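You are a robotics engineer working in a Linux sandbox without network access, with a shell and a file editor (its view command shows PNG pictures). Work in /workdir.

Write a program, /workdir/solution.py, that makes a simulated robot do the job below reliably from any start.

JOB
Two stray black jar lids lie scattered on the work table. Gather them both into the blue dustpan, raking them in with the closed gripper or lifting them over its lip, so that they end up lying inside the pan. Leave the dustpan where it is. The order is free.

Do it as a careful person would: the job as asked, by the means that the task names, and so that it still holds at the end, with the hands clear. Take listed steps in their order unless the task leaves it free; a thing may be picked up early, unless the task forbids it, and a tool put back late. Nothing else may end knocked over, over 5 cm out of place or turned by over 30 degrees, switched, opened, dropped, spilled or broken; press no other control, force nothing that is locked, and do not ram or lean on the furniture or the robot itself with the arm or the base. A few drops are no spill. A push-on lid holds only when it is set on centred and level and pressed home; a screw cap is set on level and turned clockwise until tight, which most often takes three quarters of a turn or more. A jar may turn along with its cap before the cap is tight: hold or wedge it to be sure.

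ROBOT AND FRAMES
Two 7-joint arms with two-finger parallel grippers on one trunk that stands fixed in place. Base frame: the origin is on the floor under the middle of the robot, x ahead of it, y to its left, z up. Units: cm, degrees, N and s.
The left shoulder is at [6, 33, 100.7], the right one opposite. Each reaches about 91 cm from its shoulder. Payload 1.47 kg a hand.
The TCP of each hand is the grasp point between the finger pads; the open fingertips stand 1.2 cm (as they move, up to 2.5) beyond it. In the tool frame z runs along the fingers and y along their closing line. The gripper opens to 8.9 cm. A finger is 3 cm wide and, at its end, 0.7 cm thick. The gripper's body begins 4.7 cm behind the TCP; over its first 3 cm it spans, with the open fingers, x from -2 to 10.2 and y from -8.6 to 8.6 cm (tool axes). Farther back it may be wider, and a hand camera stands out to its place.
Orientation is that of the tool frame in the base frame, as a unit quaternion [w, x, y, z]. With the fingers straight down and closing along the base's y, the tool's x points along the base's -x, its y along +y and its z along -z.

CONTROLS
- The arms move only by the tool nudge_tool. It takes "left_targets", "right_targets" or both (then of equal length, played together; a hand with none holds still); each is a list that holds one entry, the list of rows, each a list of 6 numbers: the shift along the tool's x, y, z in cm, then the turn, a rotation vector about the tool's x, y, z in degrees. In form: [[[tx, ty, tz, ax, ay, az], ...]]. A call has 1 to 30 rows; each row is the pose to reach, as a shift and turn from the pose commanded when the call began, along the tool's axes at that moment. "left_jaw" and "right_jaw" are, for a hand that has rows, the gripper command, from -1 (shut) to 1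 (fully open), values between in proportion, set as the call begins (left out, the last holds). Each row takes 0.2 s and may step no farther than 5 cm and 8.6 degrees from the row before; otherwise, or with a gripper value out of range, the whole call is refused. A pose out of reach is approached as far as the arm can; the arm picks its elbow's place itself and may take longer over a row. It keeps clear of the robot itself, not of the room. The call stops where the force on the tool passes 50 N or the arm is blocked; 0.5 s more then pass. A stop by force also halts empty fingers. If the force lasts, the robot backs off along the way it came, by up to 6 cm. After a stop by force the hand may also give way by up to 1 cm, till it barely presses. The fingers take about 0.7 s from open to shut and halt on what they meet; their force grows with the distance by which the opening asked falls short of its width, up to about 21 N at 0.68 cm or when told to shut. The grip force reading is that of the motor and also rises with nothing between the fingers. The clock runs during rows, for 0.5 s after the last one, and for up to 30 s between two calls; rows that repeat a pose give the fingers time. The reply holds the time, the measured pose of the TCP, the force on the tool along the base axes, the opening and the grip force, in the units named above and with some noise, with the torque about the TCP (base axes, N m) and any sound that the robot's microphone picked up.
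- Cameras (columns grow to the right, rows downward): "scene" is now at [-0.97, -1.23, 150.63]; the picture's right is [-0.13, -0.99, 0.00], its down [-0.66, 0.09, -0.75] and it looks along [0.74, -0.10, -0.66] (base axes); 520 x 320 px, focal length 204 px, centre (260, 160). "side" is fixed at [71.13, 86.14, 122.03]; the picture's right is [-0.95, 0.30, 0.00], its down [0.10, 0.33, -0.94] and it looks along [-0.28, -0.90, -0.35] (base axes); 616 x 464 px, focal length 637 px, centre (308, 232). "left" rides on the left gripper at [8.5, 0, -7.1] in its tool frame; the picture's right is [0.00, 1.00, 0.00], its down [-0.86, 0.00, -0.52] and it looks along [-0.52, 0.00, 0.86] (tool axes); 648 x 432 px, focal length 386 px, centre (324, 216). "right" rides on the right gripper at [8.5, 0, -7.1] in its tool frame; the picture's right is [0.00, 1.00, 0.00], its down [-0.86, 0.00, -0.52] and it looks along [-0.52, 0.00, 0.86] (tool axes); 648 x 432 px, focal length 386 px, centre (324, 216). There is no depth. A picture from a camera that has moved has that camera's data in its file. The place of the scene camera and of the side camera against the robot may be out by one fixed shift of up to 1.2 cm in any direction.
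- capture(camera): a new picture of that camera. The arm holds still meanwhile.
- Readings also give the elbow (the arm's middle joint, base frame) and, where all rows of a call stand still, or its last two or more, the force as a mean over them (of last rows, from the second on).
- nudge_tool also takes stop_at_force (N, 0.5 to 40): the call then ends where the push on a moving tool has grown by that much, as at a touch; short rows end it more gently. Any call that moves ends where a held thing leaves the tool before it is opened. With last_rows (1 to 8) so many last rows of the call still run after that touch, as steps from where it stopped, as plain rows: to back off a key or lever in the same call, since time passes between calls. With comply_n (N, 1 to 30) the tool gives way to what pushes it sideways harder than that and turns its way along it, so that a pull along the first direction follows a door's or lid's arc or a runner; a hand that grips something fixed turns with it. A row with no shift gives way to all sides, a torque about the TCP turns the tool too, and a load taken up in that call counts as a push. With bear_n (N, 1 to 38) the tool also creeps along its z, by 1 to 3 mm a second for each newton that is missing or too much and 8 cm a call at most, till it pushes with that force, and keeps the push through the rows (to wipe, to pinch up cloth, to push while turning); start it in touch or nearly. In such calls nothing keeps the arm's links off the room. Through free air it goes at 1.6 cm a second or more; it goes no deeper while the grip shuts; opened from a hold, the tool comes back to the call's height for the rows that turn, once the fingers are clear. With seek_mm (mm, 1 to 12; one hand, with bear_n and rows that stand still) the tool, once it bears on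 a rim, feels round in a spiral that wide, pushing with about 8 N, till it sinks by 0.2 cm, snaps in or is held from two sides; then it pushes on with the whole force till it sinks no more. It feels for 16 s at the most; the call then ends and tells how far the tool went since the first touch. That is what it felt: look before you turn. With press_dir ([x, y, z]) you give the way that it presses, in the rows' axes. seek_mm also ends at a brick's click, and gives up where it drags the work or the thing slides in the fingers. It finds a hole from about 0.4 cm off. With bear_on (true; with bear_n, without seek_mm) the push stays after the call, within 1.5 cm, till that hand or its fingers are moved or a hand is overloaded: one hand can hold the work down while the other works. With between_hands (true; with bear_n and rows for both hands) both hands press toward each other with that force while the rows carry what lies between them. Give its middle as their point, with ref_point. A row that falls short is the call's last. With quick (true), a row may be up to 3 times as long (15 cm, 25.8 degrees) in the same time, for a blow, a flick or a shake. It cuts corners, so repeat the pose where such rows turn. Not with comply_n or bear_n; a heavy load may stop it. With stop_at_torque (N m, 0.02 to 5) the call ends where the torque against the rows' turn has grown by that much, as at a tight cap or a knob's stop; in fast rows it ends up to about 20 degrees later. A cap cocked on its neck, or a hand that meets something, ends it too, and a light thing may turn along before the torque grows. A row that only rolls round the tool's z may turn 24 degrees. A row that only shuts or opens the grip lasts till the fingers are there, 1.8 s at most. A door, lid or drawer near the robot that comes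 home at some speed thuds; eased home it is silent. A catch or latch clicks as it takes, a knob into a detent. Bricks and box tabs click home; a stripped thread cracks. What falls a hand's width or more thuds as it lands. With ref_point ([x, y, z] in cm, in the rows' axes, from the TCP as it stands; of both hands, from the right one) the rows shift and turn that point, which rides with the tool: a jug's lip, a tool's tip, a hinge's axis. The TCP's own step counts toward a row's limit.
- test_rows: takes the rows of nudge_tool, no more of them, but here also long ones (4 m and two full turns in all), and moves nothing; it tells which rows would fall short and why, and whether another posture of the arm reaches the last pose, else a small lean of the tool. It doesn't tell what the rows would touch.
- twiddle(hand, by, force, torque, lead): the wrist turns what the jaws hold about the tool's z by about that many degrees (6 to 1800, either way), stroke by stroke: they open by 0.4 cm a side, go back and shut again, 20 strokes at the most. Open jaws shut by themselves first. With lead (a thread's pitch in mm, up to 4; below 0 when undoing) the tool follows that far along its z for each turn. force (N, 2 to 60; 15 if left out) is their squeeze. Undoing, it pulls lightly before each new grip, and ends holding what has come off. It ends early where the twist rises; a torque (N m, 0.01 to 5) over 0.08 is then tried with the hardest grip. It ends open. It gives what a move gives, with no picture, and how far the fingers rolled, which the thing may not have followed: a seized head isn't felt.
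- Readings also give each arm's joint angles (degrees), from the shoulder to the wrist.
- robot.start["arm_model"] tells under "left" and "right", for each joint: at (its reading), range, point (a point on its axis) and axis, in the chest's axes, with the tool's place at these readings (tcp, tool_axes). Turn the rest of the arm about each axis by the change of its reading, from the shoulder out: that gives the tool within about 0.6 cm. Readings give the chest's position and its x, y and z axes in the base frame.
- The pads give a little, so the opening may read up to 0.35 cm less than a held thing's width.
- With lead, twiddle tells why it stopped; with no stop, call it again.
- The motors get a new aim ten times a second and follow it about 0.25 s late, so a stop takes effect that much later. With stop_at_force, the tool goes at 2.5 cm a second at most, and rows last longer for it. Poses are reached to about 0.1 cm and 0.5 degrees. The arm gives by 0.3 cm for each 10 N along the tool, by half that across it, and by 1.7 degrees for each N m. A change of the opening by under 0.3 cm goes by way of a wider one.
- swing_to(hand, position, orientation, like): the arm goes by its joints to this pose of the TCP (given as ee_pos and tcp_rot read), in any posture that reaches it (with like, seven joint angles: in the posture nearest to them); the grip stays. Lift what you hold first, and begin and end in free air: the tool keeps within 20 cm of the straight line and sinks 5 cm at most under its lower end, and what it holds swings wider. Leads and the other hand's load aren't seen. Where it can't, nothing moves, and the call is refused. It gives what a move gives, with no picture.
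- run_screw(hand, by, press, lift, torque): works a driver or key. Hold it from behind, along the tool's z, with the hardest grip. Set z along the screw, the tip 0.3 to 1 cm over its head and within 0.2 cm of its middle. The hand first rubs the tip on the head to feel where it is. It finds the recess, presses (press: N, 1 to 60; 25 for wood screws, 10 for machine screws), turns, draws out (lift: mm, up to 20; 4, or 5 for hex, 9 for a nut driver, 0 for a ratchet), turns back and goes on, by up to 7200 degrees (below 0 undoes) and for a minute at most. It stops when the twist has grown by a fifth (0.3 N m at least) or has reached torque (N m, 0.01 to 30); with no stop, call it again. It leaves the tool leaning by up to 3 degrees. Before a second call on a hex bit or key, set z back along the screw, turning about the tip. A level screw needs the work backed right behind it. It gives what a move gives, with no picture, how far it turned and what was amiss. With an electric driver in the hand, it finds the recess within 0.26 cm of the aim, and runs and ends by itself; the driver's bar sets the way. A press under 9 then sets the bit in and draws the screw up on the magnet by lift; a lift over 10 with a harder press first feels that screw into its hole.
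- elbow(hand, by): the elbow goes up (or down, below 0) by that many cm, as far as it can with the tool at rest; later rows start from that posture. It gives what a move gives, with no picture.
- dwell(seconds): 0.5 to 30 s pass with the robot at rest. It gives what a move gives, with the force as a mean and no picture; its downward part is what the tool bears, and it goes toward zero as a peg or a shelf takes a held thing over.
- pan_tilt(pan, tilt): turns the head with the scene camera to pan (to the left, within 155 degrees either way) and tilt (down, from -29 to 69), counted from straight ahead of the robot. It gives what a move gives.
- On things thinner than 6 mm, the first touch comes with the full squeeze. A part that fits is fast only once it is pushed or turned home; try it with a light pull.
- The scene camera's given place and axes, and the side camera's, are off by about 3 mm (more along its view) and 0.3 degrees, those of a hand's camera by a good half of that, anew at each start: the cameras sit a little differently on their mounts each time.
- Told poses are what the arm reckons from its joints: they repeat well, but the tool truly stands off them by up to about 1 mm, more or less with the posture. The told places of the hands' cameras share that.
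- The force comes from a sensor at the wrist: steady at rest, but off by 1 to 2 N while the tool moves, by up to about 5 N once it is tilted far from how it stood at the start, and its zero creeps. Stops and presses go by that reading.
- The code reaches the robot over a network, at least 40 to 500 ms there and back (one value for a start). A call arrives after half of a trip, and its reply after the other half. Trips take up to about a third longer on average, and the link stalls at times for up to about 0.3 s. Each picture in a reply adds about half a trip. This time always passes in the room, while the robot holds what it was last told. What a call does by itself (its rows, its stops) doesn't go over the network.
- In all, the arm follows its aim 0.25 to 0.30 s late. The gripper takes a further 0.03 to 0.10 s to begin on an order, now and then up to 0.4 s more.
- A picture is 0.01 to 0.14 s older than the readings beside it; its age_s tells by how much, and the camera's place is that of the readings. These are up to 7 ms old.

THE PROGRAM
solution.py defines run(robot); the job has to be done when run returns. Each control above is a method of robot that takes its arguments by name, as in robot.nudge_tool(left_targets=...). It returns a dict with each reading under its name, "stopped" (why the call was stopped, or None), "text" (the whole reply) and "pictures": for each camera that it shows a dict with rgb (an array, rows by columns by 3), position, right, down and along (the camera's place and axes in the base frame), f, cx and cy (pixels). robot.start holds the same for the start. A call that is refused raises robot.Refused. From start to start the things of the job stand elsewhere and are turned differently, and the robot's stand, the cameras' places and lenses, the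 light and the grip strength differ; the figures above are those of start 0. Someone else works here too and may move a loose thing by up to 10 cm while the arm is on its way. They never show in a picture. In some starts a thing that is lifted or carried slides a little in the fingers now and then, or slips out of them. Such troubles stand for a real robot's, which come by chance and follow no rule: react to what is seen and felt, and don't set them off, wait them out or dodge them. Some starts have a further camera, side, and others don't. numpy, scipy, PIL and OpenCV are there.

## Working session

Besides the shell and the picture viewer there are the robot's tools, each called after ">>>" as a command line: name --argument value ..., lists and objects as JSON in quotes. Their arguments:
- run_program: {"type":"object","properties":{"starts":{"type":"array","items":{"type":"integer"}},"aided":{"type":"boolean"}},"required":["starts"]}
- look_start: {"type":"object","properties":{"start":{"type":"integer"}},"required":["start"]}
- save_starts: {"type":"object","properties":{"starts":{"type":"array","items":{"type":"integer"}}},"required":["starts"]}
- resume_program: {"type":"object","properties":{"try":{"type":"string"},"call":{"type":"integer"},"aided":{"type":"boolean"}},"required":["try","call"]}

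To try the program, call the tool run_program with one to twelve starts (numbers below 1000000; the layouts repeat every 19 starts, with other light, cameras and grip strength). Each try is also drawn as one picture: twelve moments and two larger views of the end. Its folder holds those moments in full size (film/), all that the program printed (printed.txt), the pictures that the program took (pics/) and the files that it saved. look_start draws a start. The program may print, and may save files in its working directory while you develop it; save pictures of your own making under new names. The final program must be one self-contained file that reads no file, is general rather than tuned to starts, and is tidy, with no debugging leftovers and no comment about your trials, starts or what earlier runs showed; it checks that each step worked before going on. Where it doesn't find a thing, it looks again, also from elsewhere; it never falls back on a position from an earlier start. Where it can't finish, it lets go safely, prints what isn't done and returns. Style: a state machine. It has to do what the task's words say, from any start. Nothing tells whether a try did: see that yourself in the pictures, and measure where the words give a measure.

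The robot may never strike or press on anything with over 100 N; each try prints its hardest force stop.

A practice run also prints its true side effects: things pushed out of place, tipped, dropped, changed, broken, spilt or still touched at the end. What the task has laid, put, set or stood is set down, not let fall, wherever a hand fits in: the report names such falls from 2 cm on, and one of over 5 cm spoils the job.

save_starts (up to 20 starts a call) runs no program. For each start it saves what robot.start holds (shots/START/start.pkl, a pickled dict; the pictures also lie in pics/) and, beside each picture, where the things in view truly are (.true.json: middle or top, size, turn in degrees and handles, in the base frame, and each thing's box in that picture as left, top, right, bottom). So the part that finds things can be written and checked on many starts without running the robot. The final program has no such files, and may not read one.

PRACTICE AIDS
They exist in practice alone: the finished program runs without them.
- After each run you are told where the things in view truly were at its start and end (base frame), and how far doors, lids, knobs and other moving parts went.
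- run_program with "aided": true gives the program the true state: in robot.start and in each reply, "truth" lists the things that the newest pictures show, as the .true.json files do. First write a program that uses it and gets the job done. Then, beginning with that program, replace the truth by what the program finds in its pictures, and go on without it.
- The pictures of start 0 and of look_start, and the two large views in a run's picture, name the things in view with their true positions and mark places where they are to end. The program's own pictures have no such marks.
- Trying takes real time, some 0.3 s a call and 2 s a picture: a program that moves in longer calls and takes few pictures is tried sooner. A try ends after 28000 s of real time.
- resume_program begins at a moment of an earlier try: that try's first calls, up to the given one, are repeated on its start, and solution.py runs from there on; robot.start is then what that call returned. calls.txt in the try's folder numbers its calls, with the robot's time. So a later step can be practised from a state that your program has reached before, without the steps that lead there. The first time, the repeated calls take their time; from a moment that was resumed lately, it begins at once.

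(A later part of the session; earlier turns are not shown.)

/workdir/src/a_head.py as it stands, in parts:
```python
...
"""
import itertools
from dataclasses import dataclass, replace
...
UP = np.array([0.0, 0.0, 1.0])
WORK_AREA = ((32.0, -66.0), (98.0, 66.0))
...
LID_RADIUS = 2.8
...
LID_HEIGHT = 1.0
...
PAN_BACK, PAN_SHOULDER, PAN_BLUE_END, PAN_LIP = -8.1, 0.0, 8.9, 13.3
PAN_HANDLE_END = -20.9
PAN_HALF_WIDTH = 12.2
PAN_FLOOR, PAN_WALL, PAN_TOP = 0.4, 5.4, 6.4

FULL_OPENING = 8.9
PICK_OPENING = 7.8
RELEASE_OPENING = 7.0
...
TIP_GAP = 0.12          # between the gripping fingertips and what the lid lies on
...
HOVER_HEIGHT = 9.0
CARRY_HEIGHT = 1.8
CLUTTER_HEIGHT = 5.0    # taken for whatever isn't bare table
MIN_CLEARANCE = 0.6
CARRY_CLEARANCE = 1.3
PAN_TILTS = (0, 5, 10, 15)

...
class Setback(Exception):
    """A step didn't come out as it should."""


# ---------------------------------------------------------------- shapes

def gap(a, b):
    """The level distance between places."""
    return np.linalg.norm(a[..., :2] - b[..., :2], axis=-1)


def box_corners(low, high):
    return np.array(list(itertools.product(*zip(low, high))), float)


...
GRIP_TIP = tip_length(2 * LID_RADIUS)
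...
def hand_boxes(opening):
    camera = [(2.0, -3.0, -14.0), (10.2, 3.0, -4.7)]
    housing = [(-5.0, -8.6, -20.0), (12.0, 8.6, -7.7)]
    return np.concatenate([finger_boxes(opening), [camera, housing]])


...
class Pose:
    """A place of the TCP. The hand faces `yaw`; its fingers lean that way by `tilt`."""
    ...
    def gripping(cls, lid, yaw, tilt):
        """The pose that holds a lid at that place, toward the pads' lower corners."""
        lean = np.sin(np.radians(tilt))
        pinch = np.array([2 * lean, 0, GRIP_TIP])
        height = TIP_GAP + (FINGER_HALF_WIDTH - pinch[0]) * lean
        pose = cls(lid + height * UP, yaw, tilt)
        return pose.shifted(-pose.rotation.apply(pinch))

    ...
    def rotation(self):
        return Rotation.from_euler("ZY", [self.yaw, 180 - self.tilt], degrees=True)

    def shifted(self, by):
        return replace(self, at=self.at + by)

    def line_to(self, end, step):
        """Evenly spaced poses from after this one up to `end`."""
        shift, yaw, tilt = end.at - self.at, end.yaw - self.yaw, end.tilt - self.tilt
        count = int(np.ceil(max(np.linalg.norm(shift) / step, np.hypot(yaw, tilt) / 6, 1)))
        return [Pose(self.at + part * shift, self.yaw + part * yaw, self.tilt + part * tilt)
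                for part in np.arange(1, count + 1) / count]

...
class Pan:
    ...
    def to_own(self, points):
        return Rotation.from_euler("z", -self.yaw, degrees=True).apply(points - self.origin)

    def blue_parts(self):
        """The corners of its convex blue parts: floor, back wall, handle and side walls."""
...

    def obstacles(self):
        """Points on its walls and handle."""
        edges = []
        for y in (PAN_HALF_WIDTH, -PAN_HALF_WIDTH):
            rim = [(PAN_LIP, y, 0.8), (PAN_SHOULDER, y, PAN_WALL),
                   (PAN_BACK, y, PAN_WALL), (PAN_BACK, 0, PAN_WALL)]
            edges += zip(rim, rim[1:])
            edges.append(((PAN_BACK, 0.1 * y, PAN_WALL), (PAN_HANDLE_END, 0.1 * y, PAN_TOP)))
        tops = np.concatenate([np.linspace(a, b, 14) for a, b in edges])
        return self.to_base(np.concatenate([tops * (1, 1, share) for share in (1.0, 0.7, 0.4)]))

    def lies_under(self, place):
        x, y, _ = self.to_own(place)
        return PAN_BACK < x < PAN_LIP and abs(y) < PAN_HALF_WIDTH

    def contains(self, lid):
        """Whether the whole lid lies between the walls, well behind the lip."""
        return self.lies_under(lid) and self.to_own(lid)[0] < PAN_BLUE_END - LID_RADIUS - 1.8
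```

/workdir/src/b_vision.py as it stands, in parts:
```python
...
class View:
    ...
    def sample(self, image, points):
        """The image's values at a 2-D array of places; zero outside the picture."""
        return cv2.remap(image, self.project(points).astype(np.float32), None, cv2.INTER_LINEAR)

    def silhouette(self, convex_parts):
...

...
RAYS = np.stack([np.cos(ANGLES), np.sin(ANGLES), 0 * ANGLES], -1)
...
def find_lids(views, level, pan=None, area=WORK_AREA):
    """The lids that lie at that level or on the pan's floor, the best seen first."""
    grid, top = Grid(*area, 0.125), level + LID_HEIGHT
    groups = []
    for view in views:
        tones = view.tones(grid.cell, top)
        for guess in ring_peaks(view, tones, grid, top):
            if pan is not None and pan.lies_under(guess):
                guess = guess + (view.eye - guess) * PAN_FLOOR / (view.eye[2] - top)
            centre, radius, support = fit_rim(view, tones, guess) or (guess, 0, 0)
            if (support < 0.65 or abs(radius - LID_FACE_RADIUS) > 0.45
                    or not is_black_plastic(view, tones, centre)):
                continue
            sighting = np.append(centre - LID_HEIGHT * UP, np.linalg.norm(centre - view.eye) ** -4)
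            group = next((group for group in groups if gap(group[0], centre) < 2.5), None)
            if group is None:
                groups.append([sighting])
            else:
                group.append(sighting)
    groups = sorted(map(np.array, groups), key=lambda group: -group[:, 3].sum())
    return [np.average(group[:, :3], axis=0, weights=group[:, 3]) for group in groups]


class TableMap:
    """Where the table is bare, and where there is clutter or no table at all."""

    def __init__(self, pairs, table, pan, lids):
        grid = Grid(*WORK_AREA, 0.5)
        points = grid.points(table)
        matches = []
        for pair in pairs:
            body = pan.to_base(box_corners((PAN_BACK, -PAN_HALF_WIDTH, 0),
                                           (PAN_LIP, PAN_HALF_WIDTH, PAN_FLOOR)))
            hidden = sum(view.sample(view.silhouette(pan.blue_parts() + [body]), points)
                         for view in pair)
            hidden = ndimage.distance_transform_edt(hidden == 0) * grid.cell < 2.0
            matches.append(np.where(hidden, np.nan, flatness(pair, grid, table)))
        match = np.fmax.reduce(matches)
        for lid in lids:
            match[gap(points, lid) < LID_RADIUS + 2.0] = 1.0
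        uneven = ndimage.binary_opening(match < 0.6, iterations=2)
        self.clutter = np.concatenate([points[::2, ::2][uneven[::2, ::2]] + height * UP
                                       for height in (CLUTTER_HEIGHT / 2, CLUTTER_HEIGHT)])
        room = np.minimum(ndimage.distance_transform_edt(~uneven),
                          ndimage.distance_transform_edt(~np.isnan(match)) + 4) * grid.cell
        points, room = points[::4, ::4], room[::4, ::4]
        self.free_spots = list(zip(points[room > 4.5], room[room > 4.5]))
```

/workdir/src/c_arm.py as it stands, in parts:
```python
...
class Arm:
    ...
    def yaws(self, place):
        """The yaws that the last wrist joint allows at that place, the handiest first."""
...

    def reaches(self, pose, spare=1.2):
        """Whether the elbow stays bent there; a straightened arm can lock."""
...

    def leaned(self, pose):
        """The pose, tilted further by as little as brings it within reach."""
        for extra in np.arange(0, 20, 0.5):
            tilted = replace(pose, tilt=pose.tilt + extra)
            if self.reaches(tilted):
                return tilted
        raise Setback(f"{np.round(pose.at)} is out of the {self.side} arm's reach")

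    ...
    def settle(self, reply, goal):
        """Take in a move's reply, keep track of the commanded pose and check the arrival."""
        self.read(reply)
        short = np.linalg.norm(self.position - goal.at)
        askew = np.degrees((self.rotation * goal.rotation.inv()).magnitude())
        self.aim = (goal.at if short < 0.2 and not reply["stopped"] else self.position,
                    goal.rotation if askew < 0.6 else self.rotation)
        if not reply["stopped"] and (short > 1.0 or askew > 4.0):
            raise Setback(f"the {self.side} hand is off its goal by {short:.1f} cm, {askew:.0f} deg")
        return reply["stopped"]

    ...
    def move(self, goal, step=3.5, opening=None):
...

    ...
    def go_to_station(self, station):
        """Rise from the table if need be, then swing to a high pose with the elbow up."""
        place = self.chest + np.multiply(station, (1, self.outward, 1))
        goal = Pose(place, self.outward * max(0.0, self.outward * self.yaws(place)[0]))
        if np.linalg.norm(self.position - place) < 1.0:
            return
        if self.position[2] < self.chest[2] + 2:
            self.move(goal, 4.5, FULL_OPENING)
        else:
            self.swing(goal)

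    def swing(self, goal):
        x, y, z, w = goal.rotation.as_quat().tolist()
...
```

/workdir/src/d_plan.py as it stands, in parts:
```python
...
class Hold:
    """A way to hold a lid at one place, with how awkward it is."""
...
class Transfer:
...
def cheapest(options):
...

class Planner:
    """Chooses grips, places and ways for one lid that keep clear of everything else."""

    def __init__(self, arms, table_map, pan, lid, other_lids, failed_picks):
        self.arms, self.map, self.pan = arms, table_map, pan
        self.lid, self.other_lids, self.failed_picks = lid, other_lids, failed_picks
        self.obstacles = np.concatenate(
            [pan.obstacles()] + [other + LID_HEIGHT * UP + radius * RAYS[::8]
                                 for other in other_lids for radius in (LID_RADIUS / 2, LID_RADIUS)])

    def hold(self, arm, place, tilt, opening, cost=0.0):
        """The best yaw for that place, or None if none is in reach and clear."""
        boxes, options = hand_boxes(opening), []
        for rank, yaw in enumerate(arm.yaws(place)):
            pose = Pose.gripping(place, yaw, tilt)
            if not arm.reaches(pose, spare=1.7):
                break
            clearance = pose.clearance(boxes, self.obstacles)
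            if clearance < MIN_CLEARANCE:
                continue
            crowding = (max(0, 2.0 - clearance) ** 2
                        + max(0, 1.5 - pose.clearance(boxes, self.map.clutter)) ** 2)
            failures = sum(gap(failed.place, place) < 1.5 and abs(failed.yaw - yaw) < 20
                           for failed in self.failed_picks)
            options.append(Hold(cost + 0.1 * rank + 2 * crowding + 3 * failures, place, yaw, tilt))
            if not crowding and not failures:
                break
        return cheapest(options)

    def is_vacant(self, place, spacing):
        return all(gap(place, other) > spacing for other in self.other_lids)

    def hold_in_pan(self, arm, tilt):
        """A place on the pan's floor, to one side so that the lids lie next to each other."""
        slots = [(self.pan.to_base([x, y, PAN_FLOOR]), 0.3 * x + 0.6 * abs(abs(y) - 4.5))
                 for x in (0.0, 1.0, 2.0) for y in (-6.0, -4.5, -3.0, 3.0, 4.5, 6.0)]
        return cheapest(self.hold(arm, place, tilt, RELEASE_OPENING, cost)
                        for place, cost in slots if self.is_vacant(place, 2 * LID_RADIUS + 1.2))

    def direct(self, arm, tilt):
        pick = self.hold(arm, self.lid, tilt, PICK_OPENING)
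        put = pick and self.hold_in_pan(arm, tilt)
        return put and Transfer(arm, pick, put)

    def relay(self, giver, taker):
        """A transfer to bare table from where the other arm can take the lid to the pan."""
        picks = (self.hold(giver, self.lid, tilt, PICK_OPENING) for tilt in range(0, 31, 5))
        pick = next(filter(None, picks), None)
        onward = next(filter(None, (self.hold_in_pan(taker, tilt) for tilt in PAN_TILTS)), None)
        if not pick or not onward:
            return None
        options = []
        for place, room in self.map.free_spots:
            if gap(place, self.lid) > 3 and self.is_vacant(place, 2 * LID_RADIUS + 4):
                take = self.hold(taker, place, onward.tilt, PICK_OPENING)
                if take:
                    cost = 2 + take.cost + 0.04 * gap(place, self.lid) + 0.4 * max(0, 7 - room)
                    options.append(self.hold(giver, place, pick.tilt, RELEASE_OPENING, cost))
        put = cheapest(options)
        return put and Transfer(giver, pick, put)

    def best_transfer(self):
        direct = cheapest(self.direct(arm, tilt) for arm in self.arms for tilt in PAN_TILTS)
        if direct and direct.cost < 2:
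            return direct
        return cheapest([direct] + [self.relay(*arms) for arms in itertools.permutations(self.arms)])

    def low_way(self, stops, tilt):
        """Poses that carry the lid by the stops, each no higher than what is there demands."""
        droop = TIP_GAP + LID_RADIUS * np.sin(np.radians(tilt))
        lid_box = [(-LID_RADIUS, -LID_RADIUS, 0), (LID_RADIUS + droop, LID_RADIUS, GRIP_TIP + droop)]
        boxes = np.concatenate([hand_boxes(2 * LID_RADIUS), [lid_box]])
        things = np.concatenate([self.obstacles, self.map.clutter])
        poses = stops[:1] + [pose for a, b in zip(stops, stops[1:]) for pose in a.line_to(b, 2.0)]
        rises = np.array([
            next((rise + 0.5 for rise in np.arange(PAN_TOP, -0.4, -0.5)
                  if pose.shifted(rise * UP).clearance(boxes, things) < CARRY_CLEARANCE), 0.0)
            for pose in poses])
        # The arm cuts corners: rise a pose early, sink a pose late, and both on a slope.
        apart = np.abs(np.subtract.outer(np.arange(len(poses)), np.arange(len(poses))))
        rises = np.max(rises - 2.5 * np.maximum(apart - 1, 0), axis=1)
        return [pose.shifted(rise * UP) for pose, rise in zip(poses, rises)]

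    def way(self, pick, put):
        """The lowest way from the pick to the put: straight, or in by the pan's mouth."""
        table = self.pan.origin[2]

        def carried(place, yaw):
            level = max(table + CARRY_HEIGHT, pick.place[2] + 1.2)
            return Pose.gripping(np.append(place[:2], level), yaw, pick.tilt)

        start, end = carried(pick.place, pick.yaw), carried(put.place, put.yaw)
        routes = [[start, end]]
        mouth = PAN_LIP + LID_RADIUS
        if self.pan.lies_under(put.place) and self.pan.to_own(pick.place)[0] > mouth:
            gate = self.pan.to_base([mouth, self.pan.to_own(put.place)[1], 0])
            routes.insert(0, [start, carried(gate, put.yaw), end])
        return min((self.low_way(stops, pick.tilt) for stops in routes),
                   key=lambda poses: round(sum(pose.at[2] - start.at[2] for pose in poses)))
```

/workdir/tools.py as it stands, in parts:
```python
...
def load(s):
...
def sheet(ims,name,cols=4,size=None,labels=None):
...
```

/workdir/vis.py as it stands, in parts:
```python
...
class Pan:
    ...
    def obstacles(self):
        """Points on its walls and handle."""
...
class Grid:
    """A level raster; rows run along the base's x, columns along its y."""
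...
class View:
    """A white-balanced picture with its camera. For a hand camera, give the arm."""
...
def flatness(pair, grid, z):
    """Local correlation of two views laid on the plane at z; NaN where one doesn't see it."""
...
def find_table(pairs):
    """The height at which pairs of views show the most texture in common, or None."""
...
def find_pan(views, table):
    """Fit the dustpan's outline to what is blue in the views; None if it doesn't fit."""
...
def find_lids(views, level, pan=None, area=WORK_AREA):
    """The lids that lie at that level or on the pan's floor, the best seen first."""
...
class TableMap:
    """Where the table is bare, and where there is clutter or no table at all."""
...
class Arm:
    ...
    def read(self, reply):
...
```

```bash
            self.phantoms.append(self.pick.place)
            self.failed_picks.append(self.pick)
            raise Setback("no lid under the hand")
        if gap(lid, self.pick.place) > 1.5:
            print(f"APPROACH: the lid lies {gap(lid, self.pick.place):.1f} cm from where it was seen")
            self.lids = [lid] + self.planner.other_lids
            return State.PLAN
        self.pick = replace(self.pick, place=lid)
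        return State.STRADDLE

    def straddle(self):
        """Feel for the surface with a finger on each side of the lid, and centre on it."""
        self.failed_picks.append(self.pick)     # till the grip holds
        closing = (GRIP_TIP - tip_length(self.arm.opening)) * np.cos(np.radians(self.pick.tilt))
        offset = self.arm.feel_down(self.pick.pose.shifted(-(closing + TIP_GAP) * UP))
        if offset is None or offset > 1.8:
            raise Setback("the fingers didn't come down on the surface beside the lid")
        lid = self.lid_near(self.pick.place + offset * UP)
        if lid is None or gap(lid, self.pick.place) > 1.1:
            raise Setback("the lid isn't between the fingers")
        self.felt_offset = offset
        self.pick = replace(self.pick, place=lid - offset * UP)
        self.arm.move(self.pick.pose.shifted(offset * UP), 0.5)
        return State.GRIP

    def grip(self):
        self.check_pan()
        self.arm.set_opening(0.0)
        self.check_grip()
        self.failed_picks.pop()
        return State.CARRY

    def carry(self):
        """Take the lid over its new place, checking grip and pan before and after entering."""
        way = [pose.shifted(self.felt_offset * UP) for pose in self.planner.way(self.pick, self.put)]
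        way = self.arm.pose.line_to(way[0], 1.0) + way[1:]
        entry = next((index for index, pose in enumerate(way) if self.pan.lies_under(pose.at)), None)
        legs = [way] if entry is None or entry < 8 else [way[:entry - 3], way[entry - 3:]]
        for leg in legs:
            self.arm.follow(leg)
            self.check_grip()
            if entry is not None:
                self.check_pan()
        return State.SET_DOWN

    def set_down(self):
        offset = self.arm.feel_down(self.put.pose.shifted(self.felt_offset * UP))
        self.check_grip()
        if offset is None or offset > 1.3:
            raise Setback("the lid didn't come to rest at the height of its place")
        self.release(self.arm)
        self.rise(self.arm)
        return State.SURVEY

    def recover(self):
        """Put a held lid back where it came from, and get the hand up into free air."""
        if self.table is None:
            return State.MAP_TABLE
        if self.arm:
            self.rise(self.arm)
            if self.arm.holds_lid:
                self.arm.move(self.pick.pose.shifted(HOVER_HEIGHT * UP), 2.0)
                self.lay_down_here(self.arm)
                self.rise(self.arm)
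        return State.SURVEY

    def withdraw(self):
        """Leave both hands empty and clear of the table, as far as they can be."""
        for arm in self.arms:
            try:
                if arm.holds_lid:
                    self.lay_down_here(arm)
                if self.table is not None:
                    self.rise(arm)
            except (Setback, self.robot.Refused) as setback:
                print(f"WITHDRAW: {setback}")
        return State.END


def run(robot):
    Job(robot).run()
E
sed -i 's/    MAP = auto()/    MAP_TABLE = auto()/; s/state = State.MAP$/state = State.MAP_TABLE/' src/e_job.py
cat > src/z_dev.py <<'E'


# ---- development logging
import pickle, time
class Spy:
    def __init__(s, robot):
        s._r = robot; s.start = robot.start; s.Refused = robot.Refused; s.last = dict(robot.start); s.log = []; s.out = open('out.txt', 'w'); s.prev = None; s.tag = ''
    def w(s, *a): print(*a, file=s.out, flush=True)
    def __getattr__(s, name):
        def call(**k):
            r = getattr(s._r, name)(**k); s.last.update(r)
            for c, p in r.get('pictures', {}).items():
                s.log.append(dict(tag=s.tag, cam=c, pic=p, truth=r.get('truth'), read={a: b for a, b in s.last.items() if a not in ('pictures', 'truth', 'arm_model', 'text')}))
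                if r.get('truth'):
                    t = [(t.get('centre', t.get('top')), t.get('tilt', t['yaw'])) for t in r['truth'] if t['name'] == 'jar lid' or (t['name'] == 'dustpan' and 'top' in t)]
                    if t != s.prev: s.w('    truth', t)
                    s.prev = t
            if name in ('nudge_tool', 'swing_to'):
                h = k.get('hand') or ('left' if 'left_targets' in k else 'right')
                s.w('   ', r['clock'], name[:5], h, len(k.get(h + '_targets', [[]])[0]), r[h + '_ee_pos'], 'w', r[h + '_width'], 'F', r[h + '_ft_force'], [round(j) for j in r[h + '_joint angles']], (r['stopped'] or '')[:75], r.get('sound', ''))
            return r
        return call
def run(robot):
    spy = Spy(robot); job = Job(spy)
    def wrap(name):
        f = getattr(job, name)
        def g():
            spy.tag = name; spy.w(name.upper()); t = time.process_time()
            try: return f()
            except Exception as e: spy.w('  !!', e); raise
            finally:
                if name == 'survey' and job.pan: spy.w('  table', round(job.table, 2), 'pan', job.pan.origin.round(1), job.pan.yaw, 'lids', [l.round(1).tolist() for l in job.lids])
                if name == 'plan' and job.pick: spy.w('  plan', job.arm.side, *[(h.place.round(1).tolist(), round(h.yaw), h.tilt, round(float(h.cost), 2)) for h in (job.pick, job.put)])
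                if name in ('approach', 'straddle'): spy.w('  lid', job.pick.place.round(2), 'felt', round(job.felt_offset, 2))
                if time.process_time() - t > 1.5: spy.w('  cpu', round(time.process_time() - t, 1))
        setattr(job, name, g)
    for st in State:
        if st is not State.END: wrap(st.name.lower())
    orig = blue_beside_pan
    def bb(*a):
        v = orig(*a); spy.w('    beside', round(v, 4)); return v
    globals()['blue_beside_pan'] = bb
    try: job.run()
    finally: pickle.dump(spy.log, open('log.pkl', 'wb'))
E
cat > build.sh <<'E'
#!/bin/bash
cd /workdir; cat src/[a-e]_*.py > vis.py
if [ "$1" = dev ]; then cat vis.py src/z_dev.py > solution.py; else cp vis.py solution.py; fi
python3 -c "import solution"
E
chmod +x build.sh; ./build.sh dev
```

```text
(no output)
```

>>> run_program --starts '[1,9]' --aided true

```text
start 1: the program ran to its end; ended at 97 s after 61 calls; force stops 0; side effects: none; picture: runs/005_start1/film.png
truly, at the start (base frame, cm): jar lid middle [67.0, -12.0, 82.5], turned -90.0 degrees; dustpan top [69.1, 24.9, 82.5], turned -82.0 degrees; jar lid middle [78.0, -18.0, 82.5], turned -90.0 degrees
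truly, at the end (base frame, cm): jar lid middle [73.6, 24.3, 82.9], turned -56.0 degrees; dustpan top [69.1, 24.9, 82.5], turned -82.0 degrees; jar lid middle [65.9, 0.3, 82.5], turned -157.0 degrees; dustpan middle [68.6, 28.6, 85.2], turned -82.0 degrees; pigment jar middle [90.1, -15.2, 84.3], turned -35.0 degrees; pigment jar middle [94.4, -19.0, 84.3], turned -70.0 degrees; pigment jar middle [91.0, -23.7, 84.3], turned 85.0 degrees; lid drawer middle [81.0, 30.0, 70.3], slid to 0.0 (shut 0.0, open 36.0); pigment jar middle [100.8, -11.4, 84.3], turned 170.0 degrees; pigment jar middle [98.0, -23.3, 84.3], turned -110.0 degrees; grinding plate middle [98.0, 24.0, 82.5], turned -88.0 degrees; pigment jar middle [94.8, -27.9, 84.3], turned 170.0 degrees; pigment jar middle [107.3, -10.9, 84.3], turned 10.0 degrees; pigment jar middle [103.5, -21.7, 84.3], turned -150.0 degrees
truly, parts that move: lid drawer slides from 0 (shut) to 360 (open) mm: 0 at the start, 0 to 0 on the way, 0 at the end
SET_DOWN: [66.  0. 93.] is out of the right arm's reach
RECOVER: [66.  0. 93.] is out of the right arm's reach
RECOVER: [66.  0. 93.] is out of the right arm's reach
RECOVER: [66.  0. 93.] is out of the right arm's reach
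RECOVER: [66.  0. 93.] is out of the right arm's reach
RECOVER: [66.  0. 93.] is out of the right arm's reach
RECOVER: [66.  0. 93.] is out of the right arm's reach
RECOVER: [66.  0. 93.] is out of the right arm's reach
RECOVER: [66.  0. 93.] is out of the right arm's reach
RECOVER: [66.  0. 93.] is out of the right arm's reach
RECOVER: [66.  0. 93.] is out of the right arm's reach
RECOVER: [66.  0. 93.] is out of the right arm's reach
RECOVER: [66.  0. 93.] is out of the right arm's reach
RECOVER: [66.  0. 93.] is out of the right arm's reach
WITHDRAW: [66.  0. 93.] is out of the right arm's reach
Not done: 1 of 2 lids not seen in the dustpan ([66.  0. 93.] is out of the right arm's reach).

start 9: the program ran to its end; ended at 393 s after 218 calls; force stops 0; side effects: none; picture: runs/005_start9/film.png
truly, at the start (base frame, cm): jar lid middle [67.0, -12.0, 82.5], turned -90.0 degrees; dustpan top [70.1, 16.4, 82.5], turned 81.0 degrees; jar lid middle [78.0, -18.0, 82.5], turned -90.0 degrees
truly, at the end (base frame, cm): jar lid middle [74.7, 18.4, 82.9], turned -55.0 degrees; dustpan top [70.1, 18.1, 82.5], turned 83.0 degrees; jar lid middle [65.5, 19.7, 82.9], turned -104.0 degrees; dustpan middle [69.6, 14.4, 85.2], turned 83.0 degrees
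truly, parts that move: lid drawer slides from 0 (shut) to 360 (open) mm: 0 at the start, 0 to 0 on the way, 0 at the end
SET_DOWN: the lid didn't come to rest at the height of its place
SET_DOWN: the lid didn't come to rest at the height of its place
SET_DOWN: the lid didn't come to rest at the height of its place
SET_DOWN: the lid didn't come to rest at the height of its place
SET_DOWN: the lid didn't come to rest at the height of its place
SET_DOWN: the lid didn't come to rest at the height of its place
SET_DOWN: the lid didn't come to rest at the height of its place
Done: both lids lie in the dustpan.
```

```bash
cd /workdir; grep -E 'plan|table|cpu|beside|felt' runs/005_start1/out.txt | cut -c1-170; echo; grep -E 'plan' runs/005_start9/out.txt; grep -n -m1 '!!' runs/005_start9/out.txt; n=$(grep -n -m1 '!!' runs/005_start9/out.txt | cut -d: -f1); sed -n "$((n-24)),$((n+8))p" runs/005_start9/out.txt | cut -c1-190
```

```text
  table 82.13 pan [68.9 24.9 82.1] 278.0 lids [[67.0, -12.0, 82.1], [78.1, -17.9, 82.1]]
  plan right ([67.0, -12.0, 82.1], 9, 0, 0.0) ([66.0, -2.0, 82.1], 17, 0, 2.4)
  lid [ 67.03 -11.89  82.13] felt 0.0
  lid [ 67.19 -11.92  82.13] felt -0.06
    beside 0.0
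  table 82.13 pan [69.  24.8 82.1] 278.0 lids [[65.7, -2.0, 82.1], [78.1, -18.0, 82.1]]
  plan left ([65.7, -2.0, 82.1], -20, 0, 0.0) ([73.5, 24.4, 82.5], 3, 0, 0.34)
  lid [65.67 -2.02 82.13] felt -0.06
  lid [65.78 -2.04 82.13] felt -0.11
    beside 0.0
    beside 0.0
    beside 0.0
  table 82.13 pan [68.9 24.8 82.1] 278.0 lids [[78.0, -18.0, 82.1], [73.3, 24.3, 82.5]]
  plan right ([78.0, -18.0, 82.1], 2, 10, 0.0) ([66.0, 0.0, 82.1], -65, 10, 3.57)
  lid [ 78.07 -17.94  82.13] felt -0.11
  lid [ 78.25 -17.93  82.13] felt -0.08
    beside 0.0

  plan right ([66.8, -11.9, 82.3], -39, 0, 0.45) ([64.0, -4.0, 82.3], 17, 0, 5.0)
  plan right ([66.7, -11.8, 82.3], -39, 0, 0.6) ([64.0, -4.0, 82.3], 17, 0, 4.67)
  plan right ([66.8, -11.4, 82.3], -39, 0, 0.68) ([64.0, -4.0, 82.3], 17, 0, 4.76)
  plan right ([66.9, -11.4, 82.3], -38, 0, 0.73) ([64.0, -4.0, 82.3], 17, 0, 4.54)
  plan right ([66.9, -11.2, 82.3], -38, 0, 0.75) ([64.0, -4.0, 82.3], 17, 0, 4.65)
  plan right ([66.9, -11.0, 82.3], -38, 0, 1.2) ([64.0, -4.0, 82.3], 17, 0, 4.26)
  plan right ([66.9, -10.9, 82.3], -38, 0, 1.21) ([64.0, -4.0, 82.3], 17, 0, 4.29)
  plan right ([67.3, -10.8, 82.3], -38, 0, 0.4) ([64.0, -4.0, 82.3], 17, 0, 3.99)
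  plan left ([64.2, -3.9, 82.3], 26, 0, 0.4) ([74.5, 18.4, 82.7], -2, 0, 0.34)
  plan right ([77.8, -17.8, 82.3], 2, 10, 0.0) ([64.0, -6.0, 82.3], 15, 10, 6.56)
  plan left ([63.9, -5.8, 82.3], 24, 0, 0.4) ([65.5, 19.6, 82.7], -3, 0, 0.34)
28:  !! the lid didn't come to rest at the height of its place
    truth [([67.0, -12.0, 82.5], 0), ([70.1, 16.4, 82.5], 81.0), ([78.0, -18.0, 82.5], 0)]
    4.6 swing left 0 [62.04, 22.0, 114.65] w 8.88 F [-0.1, 0.1, 0.1] [0, 27, 19, 52, -9, 102, -165]  
    6.4 swing right 0 [62.03, -21.92, 114.72] w 8.88 F [0.0, -0.3, 0.3] [0, 27, 18, 51, -8, 103, -165]  
    7.9 swing left 0 [54.03, 16.03, 114.66] w 8.88 F [0.0, 0.2, 0.5] [11, 9, 10, 76, -2, 95, -159]  
    9.1 swing right 0 [54.03, -15.99, 114.7] w 8.88 F [-0.2, 0.0, -0.1] [11, 9, 10, 76, -2, 95, -160]  
SURVEY
  table 82.25 pan [69.9 16.4 82.3] 81.0 lids [[66.8, -11.9, 82.3], [77.8, -17.8, 82.3]]
PLAN
  plan right ([66.8, -11.9, 82.3], -39, 0, 0.45) ([64.0, -4.0, 82.3], 17, 0, 5.0)
APPROACH
    14.3 swing left 0 [54.99, 38.08, 114.68] w 8.88 F [-0.1, 0.0, 0.4] [-17, 6, 12, 81, -1, 94, -169]  
    16.5 nudge right 8 [66.84, -11.85, 93.54] w 7.8 F [-0.3, 0.1, 0.1] [15, 37, 6, 70, -4, 73, -120]  
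  lid [ 66.75 -11.59  82.25] felt 0.0
STRADDLE
    22.7 nudge right 20 [66.78, -11.56, 83.67] w 7.8 F [-0.3, 0.0, 0.8] [17, 42, 4, 79, -3, 60, -120] stopped in row 16 (right hand): the force on the tool changed by as much as 
    23.8 nudge right 2 [66.84, -11.72, 84.3] w 7.8 F [-0.3, -0.2, -0.2] [16, 42, 4, 78, -3, 60, -120]  
  lid [ 66.89 -11.68  82.25] felt -0.19
GRIP
    beside 0.0
    25.6 nudge right 2 [66.86, -11.72, 84.31] w 5.52 F [0.0, 0.0, -0.1] [16, 42, 4, 78, -3, 60, -120]  
CARRY
    28.8 nudge right 13 [63.99, -4.03, 91.96] w 5.52 F [-0.2, 0.1, -0.3] [16, 40, 16, 70, -11, 72, -164]  
SET_DOWN
    30.8 nudge right 19 [64.04, -4.04, 89.7] w 5.52 F [0.3, -0.2, 0.8] [16, 40, 16, 73, -11, 68, -164] stopped in row 3 (right hand): the force on the tool changed by as much as  
  !! the lid didn't come to rest at the height of its place
RECOVER
    31.8 nudge right 2 [63.97, -4.0, 93.35] w 5.52 F [-0.1, -0.1, -0.5] [16, 39, 17, 68, -11, 74, -164]  
    34.4 nudge right 10 [66.8, -11.68, 93.56] w 5.52 F [-0.1, 0.2, -0.3] [15, 37, 7, 70, -4, 73, -120]  
    40.0 nudge right 20 [66.74, -11.75, 84.29] w 5.52 F [0.0, 0.2, 0.3] [14, 41, 7, 79, -5, 60, -119] stopped in row 15 (right hand): the force on the tool changed by as much as 
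    41.2 nudge right 2 [66.74, -11.75, 84.29] w 7.01 F [-0.1, 0.1, -0.1] [14, 41, 7, 79, -5, 60, -119]  
    42.6 nudge right 4 [66.64, -11.67, 93.31] w 7.01 F [-0.1, 0.0, -0.4] [14, 37, 8, 71, -5, 72, -119]  
SURVEY
    44.6 nudge right 7 [53.96, -15.91, 114.74] w 8.88 F [-0.1, -0.1, -0.1] [6, 9, 15, 76, -2, 95, -159]  
```

```bash
cd /workdir; cat > data.py <<'E'
from tools import *
from scipy.spatial.transform import Rotation
class FakeArm:
    def __init__(s,read,h):
        q=read[h+'_tcp_rot']; s.p=np.array(read[h+'_ee_pos']); s.R=Rotation.from_quat(q[1:]+q[:1]); s.opening=read[h+'_width']
    def to_base(s,x): return s.p+s.R.apply(x)
def mk(S,l):
    return S.View(l['pic'],FakeArm(l['read'],l['cam']) if l['cam'] in('left','right') else None)
def logs(pat):
    for f in sorted(glob.glob(pat+'/log.pkl')):
        yield f.split('/')[1],pickle.load(open(f,'rb'))
E
cat > t4.py <<'E'
from data import *
import vis as S,sys
ims=[];lab=[]
for name,L in logs(sys.argv[1]):
    v=[mk(S,l) for l in L[:6]]
    pairs=list(zip(v[:2],v[4:]))+list(zip(v[2:4],v[4:]))
    z=S.find_table(pairs[2:]); g=S.Grid(*S.WORK_AREA,0.5)
    pan=S.find_pan(v[4:],z); lids=S.find_lids(v[4:],z,pan); M=S.TableMap(pairs,z,pan,lids)
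    m=np.fmax.reduce([S.flatness(p,g,z) for p in pairs])
    im=cv2.applyColorMap((np.clip(np.nan_to_num(m),0,1)*255).astype(np.uint8),cv2.COLORMAP_VIRIDIS)[...,::-1].copy(); im[np.isnan(m)]=0
    im=cv2.resize(im,None,fx=2,fy=2,interpolation=0)
    px=lambda p:(int((p[1]+66)*4),int((p[0]-32)*4))
    for p in M.clutter: cv2.circle(im,px(p),1,(255,0,0),-1)
    for p in pan.obstacles(): cv2.circle(im,px(p),1,(255,255,255),-1)
    for p,r in M.free_spots: cv2.circle(im,px(p),2 if r>7 else 1,(0,0,255),-1)
    for p in lids: cv2.circle(im,px(p),11,(255,255,255),1)
    ims.append(im);lab.append(f'{name} {z:.2f}')
sheet(ims,'a',min(3,len(ims)),None,lab)
E
python3 t4.py 'runs/005*'
```

```text
(no output)
```

View /workdir/pics/a.png

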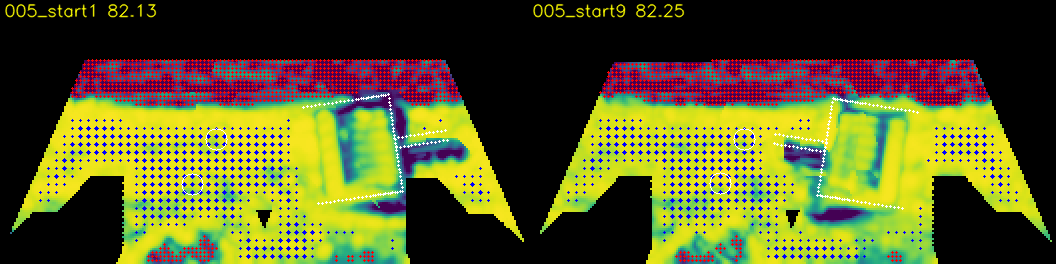

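```bash
cd /workdir; cat > edit.py <<'E'
def sub(f,old,new):
    f='/workdir/src/'+f; s=open(f).read()
    assert s.count(old)==1,(f,old,s.count(old))
    open(f,'w').write(s.replace(old,new))
def between(f,a,b,new):
    f='/workdir/src/'+f; s=open(f).read()
    i=s.index(a); j=s.index(b,i) if b else len(s)
    open(f,'w').write(s[:i]+new+s[j:])
E
python3 - <<'E'
from edit import *
sub('a_head.py','''PAN_HANDLE_END = -20.9
PAN_HALF_WIDTH = 12.2
PAN_FLOOR, PAN_WALL, PAN_TOP = 0.4, 5.4, 6.4''','''PAN_HANDLE_END = -20.9
PAN_HALF_WIDTH, PAN_HANDLE_HALF_WIDTH = 12.2, 1.2
PAN_FLOOR, PAN_LIP_CREST, PAN_WALL, PAN_TOP = 0.4, 0.8, 5.4, 6.4''')
sub('a_head.py','''PAN_TILTS = (0, 5, 10, 15)''','''PAN_TILTS = (0, 5, 10, 15)      # leans of the fingers, for more reach
TABLE_TILTS = PAN_TILTS + (20, 25, 30)''')
between('a_head.py','    def obstacles(self):','    def contains','''    def obstacles(self):
        """Points on its walls and handle."""
        rim = [(PAN_LIP, PAN_HALF_WIDTH, PAN_LIP_CREST), (PAN_SHOULDER, PAN_HALF_WIDTH, PAN_WALL),
               (PAN_BACK, PAN_HALF_WIDTH, PAN_WALL), (PAN_BACK, PAN_HANDLE_HALF_WIDTH, PAN_WALL),
               (PAN_HANDLE_END, PAN_HANDLE_HALF_WIDTH, PAN_TOP)]
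        tops = np.concatenate([np.linspace(a, b, 14) for a, b in zip(rim, rim[1:])])
        return self.to_base(np.concatenate([tops * (1, side, share)
                                            for side in (1, -1) for share in (1.0, 0.7, 0.4)]))

    def gap_to_body(self, place):
        x, y, _ = self.to_own(place)
        return np.hypot(max(PAN_BACK - x, x - PAN_LIP, 0), max(abs(y) - PAN_HALF_WIDTH, 0))

    def gap_to_handle(self, place):
        x, y, _ = self.to_own(place)
        return np.hypot(max(PAN_HANDLE_END - x, x - PAN_BACK, 0),
                        max(abs(y) - PAN_HANDLE_HALF_WIDTH, 0))

    def lies_under(self, place):
        return self.gap_to_body(place) == 0

    def thickness_under(self, place):
        """How far its floor or its ramp of a lip stands above the table there."""
        if not self.lies_under(place):
            return 0.0
        ramp = (PAN_LIP - self.to_own(place)[0]) / (PAN_LIP - PAN_BLUE_END)
        return PAN_FLOOR if ramp > 1 else ramp * PAN_LIP_CREST

''')
sub('a_head.py','''    """A step didn't come out as it should."""
''','''    """A step didn't come out as it should."""


class OutOfReach(Setback):
    """An arm can't get to a pose, though nothing is in its way."""
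''')
sub('b_vision.py','''            if pan is not None and pan.lies_under(guess):
                guess = guess + (view.eye - guess) * PAN_FLOOR / (view.eye[2] - top)
''','''            if pan is not None:
                guess += (view.eye - guess) * pan.thickness_under(guess) / (view.eye[2] - top)
''')
between('b_vision.py','class TableMap',None,'''class TableMap:
    """Where the table is bare, where clutter stands on it and where it ends."""

    def __init__(self, pairs, table, pan, lids):
        grid = Grid(*WORK_AREA, 0.5)
        points = grid.points(table)

        def distance_to(mask):
            return ndimage.distance_transform_edt(~mask) * grid.cell

        footprint = box_corners((PAN_BACK, -PAN_HALF_WIDTH, 0), (PAN_LIP, PAN_HALF_WIDTH, PAN_FLOOR))
        parts = pan.blue_parts() + [pan.to_base(footprint)]
        match = np.full(points.shape[:2], np.nan)
        for pair in pairs:
            hidden = distance_to(sum(view.sample(view.silhouette(parts), points) for view in pair) > 0)
            match = np.fmax(match, np.where(hidden < 2.0, np.nan, flatness(pair, grid, table)))
        for lid in lids:
            match[gap(points, lid) < LID_RADIUS + 2.0] = 1.0
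        unseen = np.isnan(match)
        uneven = ndimage.binary_opening(match < np.nanpercentile(match, 75) - 0.2, iterations=2)
        # A patch that begins where the map does is the drop in front of the table, not clutter.
        patches, _ = ndimage.label(uneven)
        front = points[..., 0] < points[~unseen, 0].min() + 2
        raised = (distance_to(uneven & ~np.isin(patches, patches[front])) <= 1.0)[::2, ::2]
        self.clutter = np.concatenate([points[::2, ::2][raised] + height * UP
                                       for height in (CLUTTER_HEIGHT / 2, CLUTTER_HEIGHT)])
        room = np.minimum(distance_to(uneven), distance_to(unseen) + 1.5)[::3, ::3]
        self.free_spots = list(zip(points[::3, ::3][room > 3.5], room[room > 3.5]))

''')
sub('c_arm.py','raise Setback(f"{np.round(pose.at)} is out','raise OutOfReach(f"{np.round(pose.at)} is out')
sub('c_arm.py','''raise Setback(f"the {self.side} hand is off its goal by {short:.1f} cm, {askew:.0f} deg")''','''raise OutOfReach(f"the {self.side} hand ended {short:.1f} cm and {askew:.0f} degrees off")''')
sub('c_arm.py','''        if self.position[2] < self.chest[2] + 2:
            self.move(goal, 4.5, FULL_OPENING)
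        else:
            self.swing(goal)
''','''        if self.position[2] < self.chest[2] + 2:
            with contextlib.suppress(OutOfReach):
                self.move(goal, 4.5, FULL_OPENING)
                return
        self.swing(goal)
''')
sub('c_arm.py','"""Rise from the table if need be, then swing to a high pose with the elbow up."""','"""Go to a high pose: in a straight line from near the table, else by a swing."""')
sub('a_head.py','import itertools','import contextlib\nimport itertools')
between('d_plan.py','class Planner',None,'''class Planner:
    """Chooses grips, places and ways for one lid that keep clear of everything else."""

    def __init__(self, arms, table_map, pan, lid, other_lids, failed_holds):
        self.arms, self.map, self.pan = arms, table_map, pan
        self.lid, self.other_lids, self.failed_holds = lid, other_lids, failed_holds
        self.obstacles = np.concatenate(
            [pan.obstacles()] + [other + LID_HEIGHT * UP + radius * RAYS[::8]
                                 for other in other_lids for radius in (LID_RADIUS / 2, LID_RADIUS)])

    def hold(self, arm, place, tilt, opening, cost=0.0):
        """The best yaw for that place, or None if none is in reach and clear."""
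        boxes, options = hand_boxes(opening), []
        for rank, yaw in enumerate(arm.yaws(place)):
            pose = Pose.gripping(place, yaw, tilt)
            hover = Pose(pose.at + HOVER_HEIGHT * UP, yaw, tilt + 8)
            if not (arm.reaches(pose, spare=1.7) and arm.reaches(hover, spare=1.7)):
                break
            clearance = pose.clearance(boxes, self.obstacles)
            if clearance < MIN_CLEARANCE:
                continue
            crowding = (max(0, 2.0 - clearance) ** 2
                        + max(0, 1.5 - pose.clearance(boxes, self.map.clutter)) ** 2)
            finger = pose.rotation.apply([0, opening / 2, 0])
            ledge = max(self.pan.thickness_under(place + side * finger) for side in (-1, 0, 1))
            ledge -= self.pan.thickness_under(place)
            failures = sum(gap(failed.place, place) < 2 and abs(failed.yaw - yaw) < 20
                           for failed in self.failed_holds)
            trouble = 2 * crowding + 4 * ledge + 3 * failures
            options.append(Hold(cost + 0.1 * rank + trouble, place, yaw, tilt))
            if not trouble:
                break
        return cheapest(options)

    def is_vacant(self, place, spacing):
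        return all(gap(place, other) > spacing for other in self.other_lids)

    def hold_in_pan(self, arm, tilt):
        """A place on the pan's floor, to one side so that the lids lie next to each other."""
        slots = [(self.pan.to_base([x, y, PAN_FLOOR]), 0.3 * x + 0.6 * abs(abs(y) - 4.5))
                 for x in (0.0, 1.0, 2.0) for y in np.arange(-7.5, 8, 1.5)]
        return cheapest(self.hold(arm, place, tilt, RELEASE_OPENING, cost)
                        for place, cost in slots if self.is_vacant(place, 2 * LID_RADIUS + 1.2))

    def relay(self, giver, taker, onward):
        """A transfer to bare table, from where the taker can go on to one of `onward`."""
        picks = (self.hold(giver, self.lid, tilt, PICK_OPENING) for tilt in TABLE_TILTS)
        pick = next(filter(None, picks), None)
        if pick is None:
            return None
        options = []
        for place, room in self.map.free_spots:
            if (gap(place, self.lid) < 3 or not self.is_vacant(place, 2 * LID_RADIUS + 4)
                    or self.pan.gap_to_body(place) < 7 or self.pan.gap_to_handle(place) < 5):
                continue
            for final in onward:
                take = self.hold(taker, place, final.tilt, PICK_OPENING)
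                if take:
                    cost = (2 + Transfer(taker, take, final).cost + 0.04 * gap(place, self.lid)
                            + 0.4 * max(0, 7 - room))
                    options.append(self.hold(giver, place, pick.tilt, RELEASE_OPENING, cost))
        put = cheapest(options)
        return put and Transfer(giver, pick, put)

    def best_transfer(self):
        """Into the pan if an arm can do that with ease, else toward the other arm; or None."""
        in_pan = {arm: list(filter(None, (self.hold_in_pan(arm, tilt) for tilt in PAN_TILTS)))
                  for arm in self.arms}
        direct = cheapest(Transfer(arm, pick, put) for arm in self.arms for put in in_pan[arm]
                          if (pick := self.hold(arm, self.lid, put.tilt, PICK_OPENING)))
        if direct and direct.cost < 2:
            return direct
        return cheapest([direct] + [self.relay(giver, taker, in_pan[taker])
                                    for giver, taker in itertools.permutations(self.arms)])

    def low_way(self, stops):
        """Poses that carry the lid by the stops, each no higher than what is there demands."""
        droop = TIP_GAP + LID_RADIUS * np.sin(np.radians(stops[0].tilt))
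        lid_box = [(-LID_RADIUS, -LID_RADIUS, 0), (LID_RADIUS + droop, LID_RADIUS, GRIP_TIP + droop)]
        boxes = np.concatenate([hand_boxes(2 * LID_RADIUS), [lid_box]])
        things = np.concatenate([self.obstacles, self.map.clutter])
        poses = stops[:1] + [pose for a, b in zip(stops, stops[1:]) for pose in a.line_to(b, 2.0)]
        rises = np.array([
            next((rise + 0.5 for rise in np.arange(7.0, -0.1, -0.5)
                  if pose.shifted(rise * UP).clearance(boxes, things) < CARRY_CLEARANCE), 0.0)
            for pose in poses])
        # The arm cuts corners: rise a pose early, sink a pose late, and both on a slope.
        apart = np.abs(np.subtract.outer(np.arange(len(poses)), np.arange(len(poses))))
        rises = np.max(rises - 2.5 * np.maximum(apart - 1, 0), axis=1)
        return [pose.shifted(rise * UP) for pose, rise in zip(poses, rises)]

    def way(self, arm, pick, put):
        """The lowest way from the pick to the put: straight, by the lip, or beside the handle."""
        level = max(self.pan.origin[2] + CARRY_HEIGHT, pick.place[2] + 1.2)

        def carried(place, yaw):
            return Pose.gripping(np.append(place[:2], level), yaw, pick.tilt)

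        def gate(x, y):
            place = self.pan.to_base([x, y, 0])
            part = gap(place, pick.place) / (gap(place, pick.place) + gap(place, put.place))
            return carried(place, pick.yaw + part * (put.yaw - pick.yaw))

        start, end, lead = carried(pick.place, pick.yaw), carried(put.place, put.yaw), []
        if self.pan.gap_to_handle(pick.place) < LID_RADIUS + 1:
            # Lifted here, the lid would catch the handle: draw it out past the handle's end.
            free = self.pan.to_base([PAN_HANDLE_END - 5, self.pan.to_own(pick.place)[1], 0])
            under, start = start, carried(free, pick.yaw)
            lead = [pose.shifted(-0.5 * UP) for pose in [under] + under.line_to(start, 1.5)]
        routes = [[]]
        if self.pan.lies_under(put.place):
            lane = self.pan.to_own(put.place)[1]
            beside = [gate(x, np.copysign(6.5, lane)) for x in (PAN_HANDLE_END - 4, PAN_BACK - 6)]
            routes += [[gate(PAN_LIP + LID_RADIUS, lane)], beside, beside[1:]]
        ways = [self.low_way([start, *gates, end]) for gates in routes
                if all(arm.reaches(replace(pose, tilt=pose.tilt + 3)) for pose in gates)]
        return lead + min(ways, key=lambda way: sum(1.5 + pose.at[2] - start.at[2] for pose in way))

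''')
s=open('/workdir/src/e_job.py').read().replace('failed_picks','failed_holds'); open('/workdir/src/e_job.py','w').write(s)
sub('e_job.py','''        way = [pose.shifted(self.felt_offset * UP) for pose in self.planner.way(self.pick, self.put)]
''','''        way = [pose.shifted(self.felt_offset * UP)
               for pose in self.planner.way(self.arm, self.pick, self.put)]
''')
sub('e_job.py','''            raise Setback("the lid didn't come to rest''','''            self.failed_holds.append(self.put)
            raise Setback("the lid didn't come to rest''')
E
./build.sh dev; python3 t4.py 'runs/005*'
cat > summ.sh <<'E'
#!/bin/bash
for d in /workdir/runs/$1_*; do echo "== $(basename $d) beside max $(grep beside $d/out.txt | awk '{print $2}' | sort -g | tail -1) felt $(grep felt $d/out.txt | awk '{print $NF}' | uniq | tr '\n' ' ')"; grep -E 'plan|!!|cpu' $d/out.txt | sed -E 's/, 8[123]\.[0-9]\]/]/g' | cut -c1-150; done
E
chmod +x summ.sh
```

```text
(no output)
```

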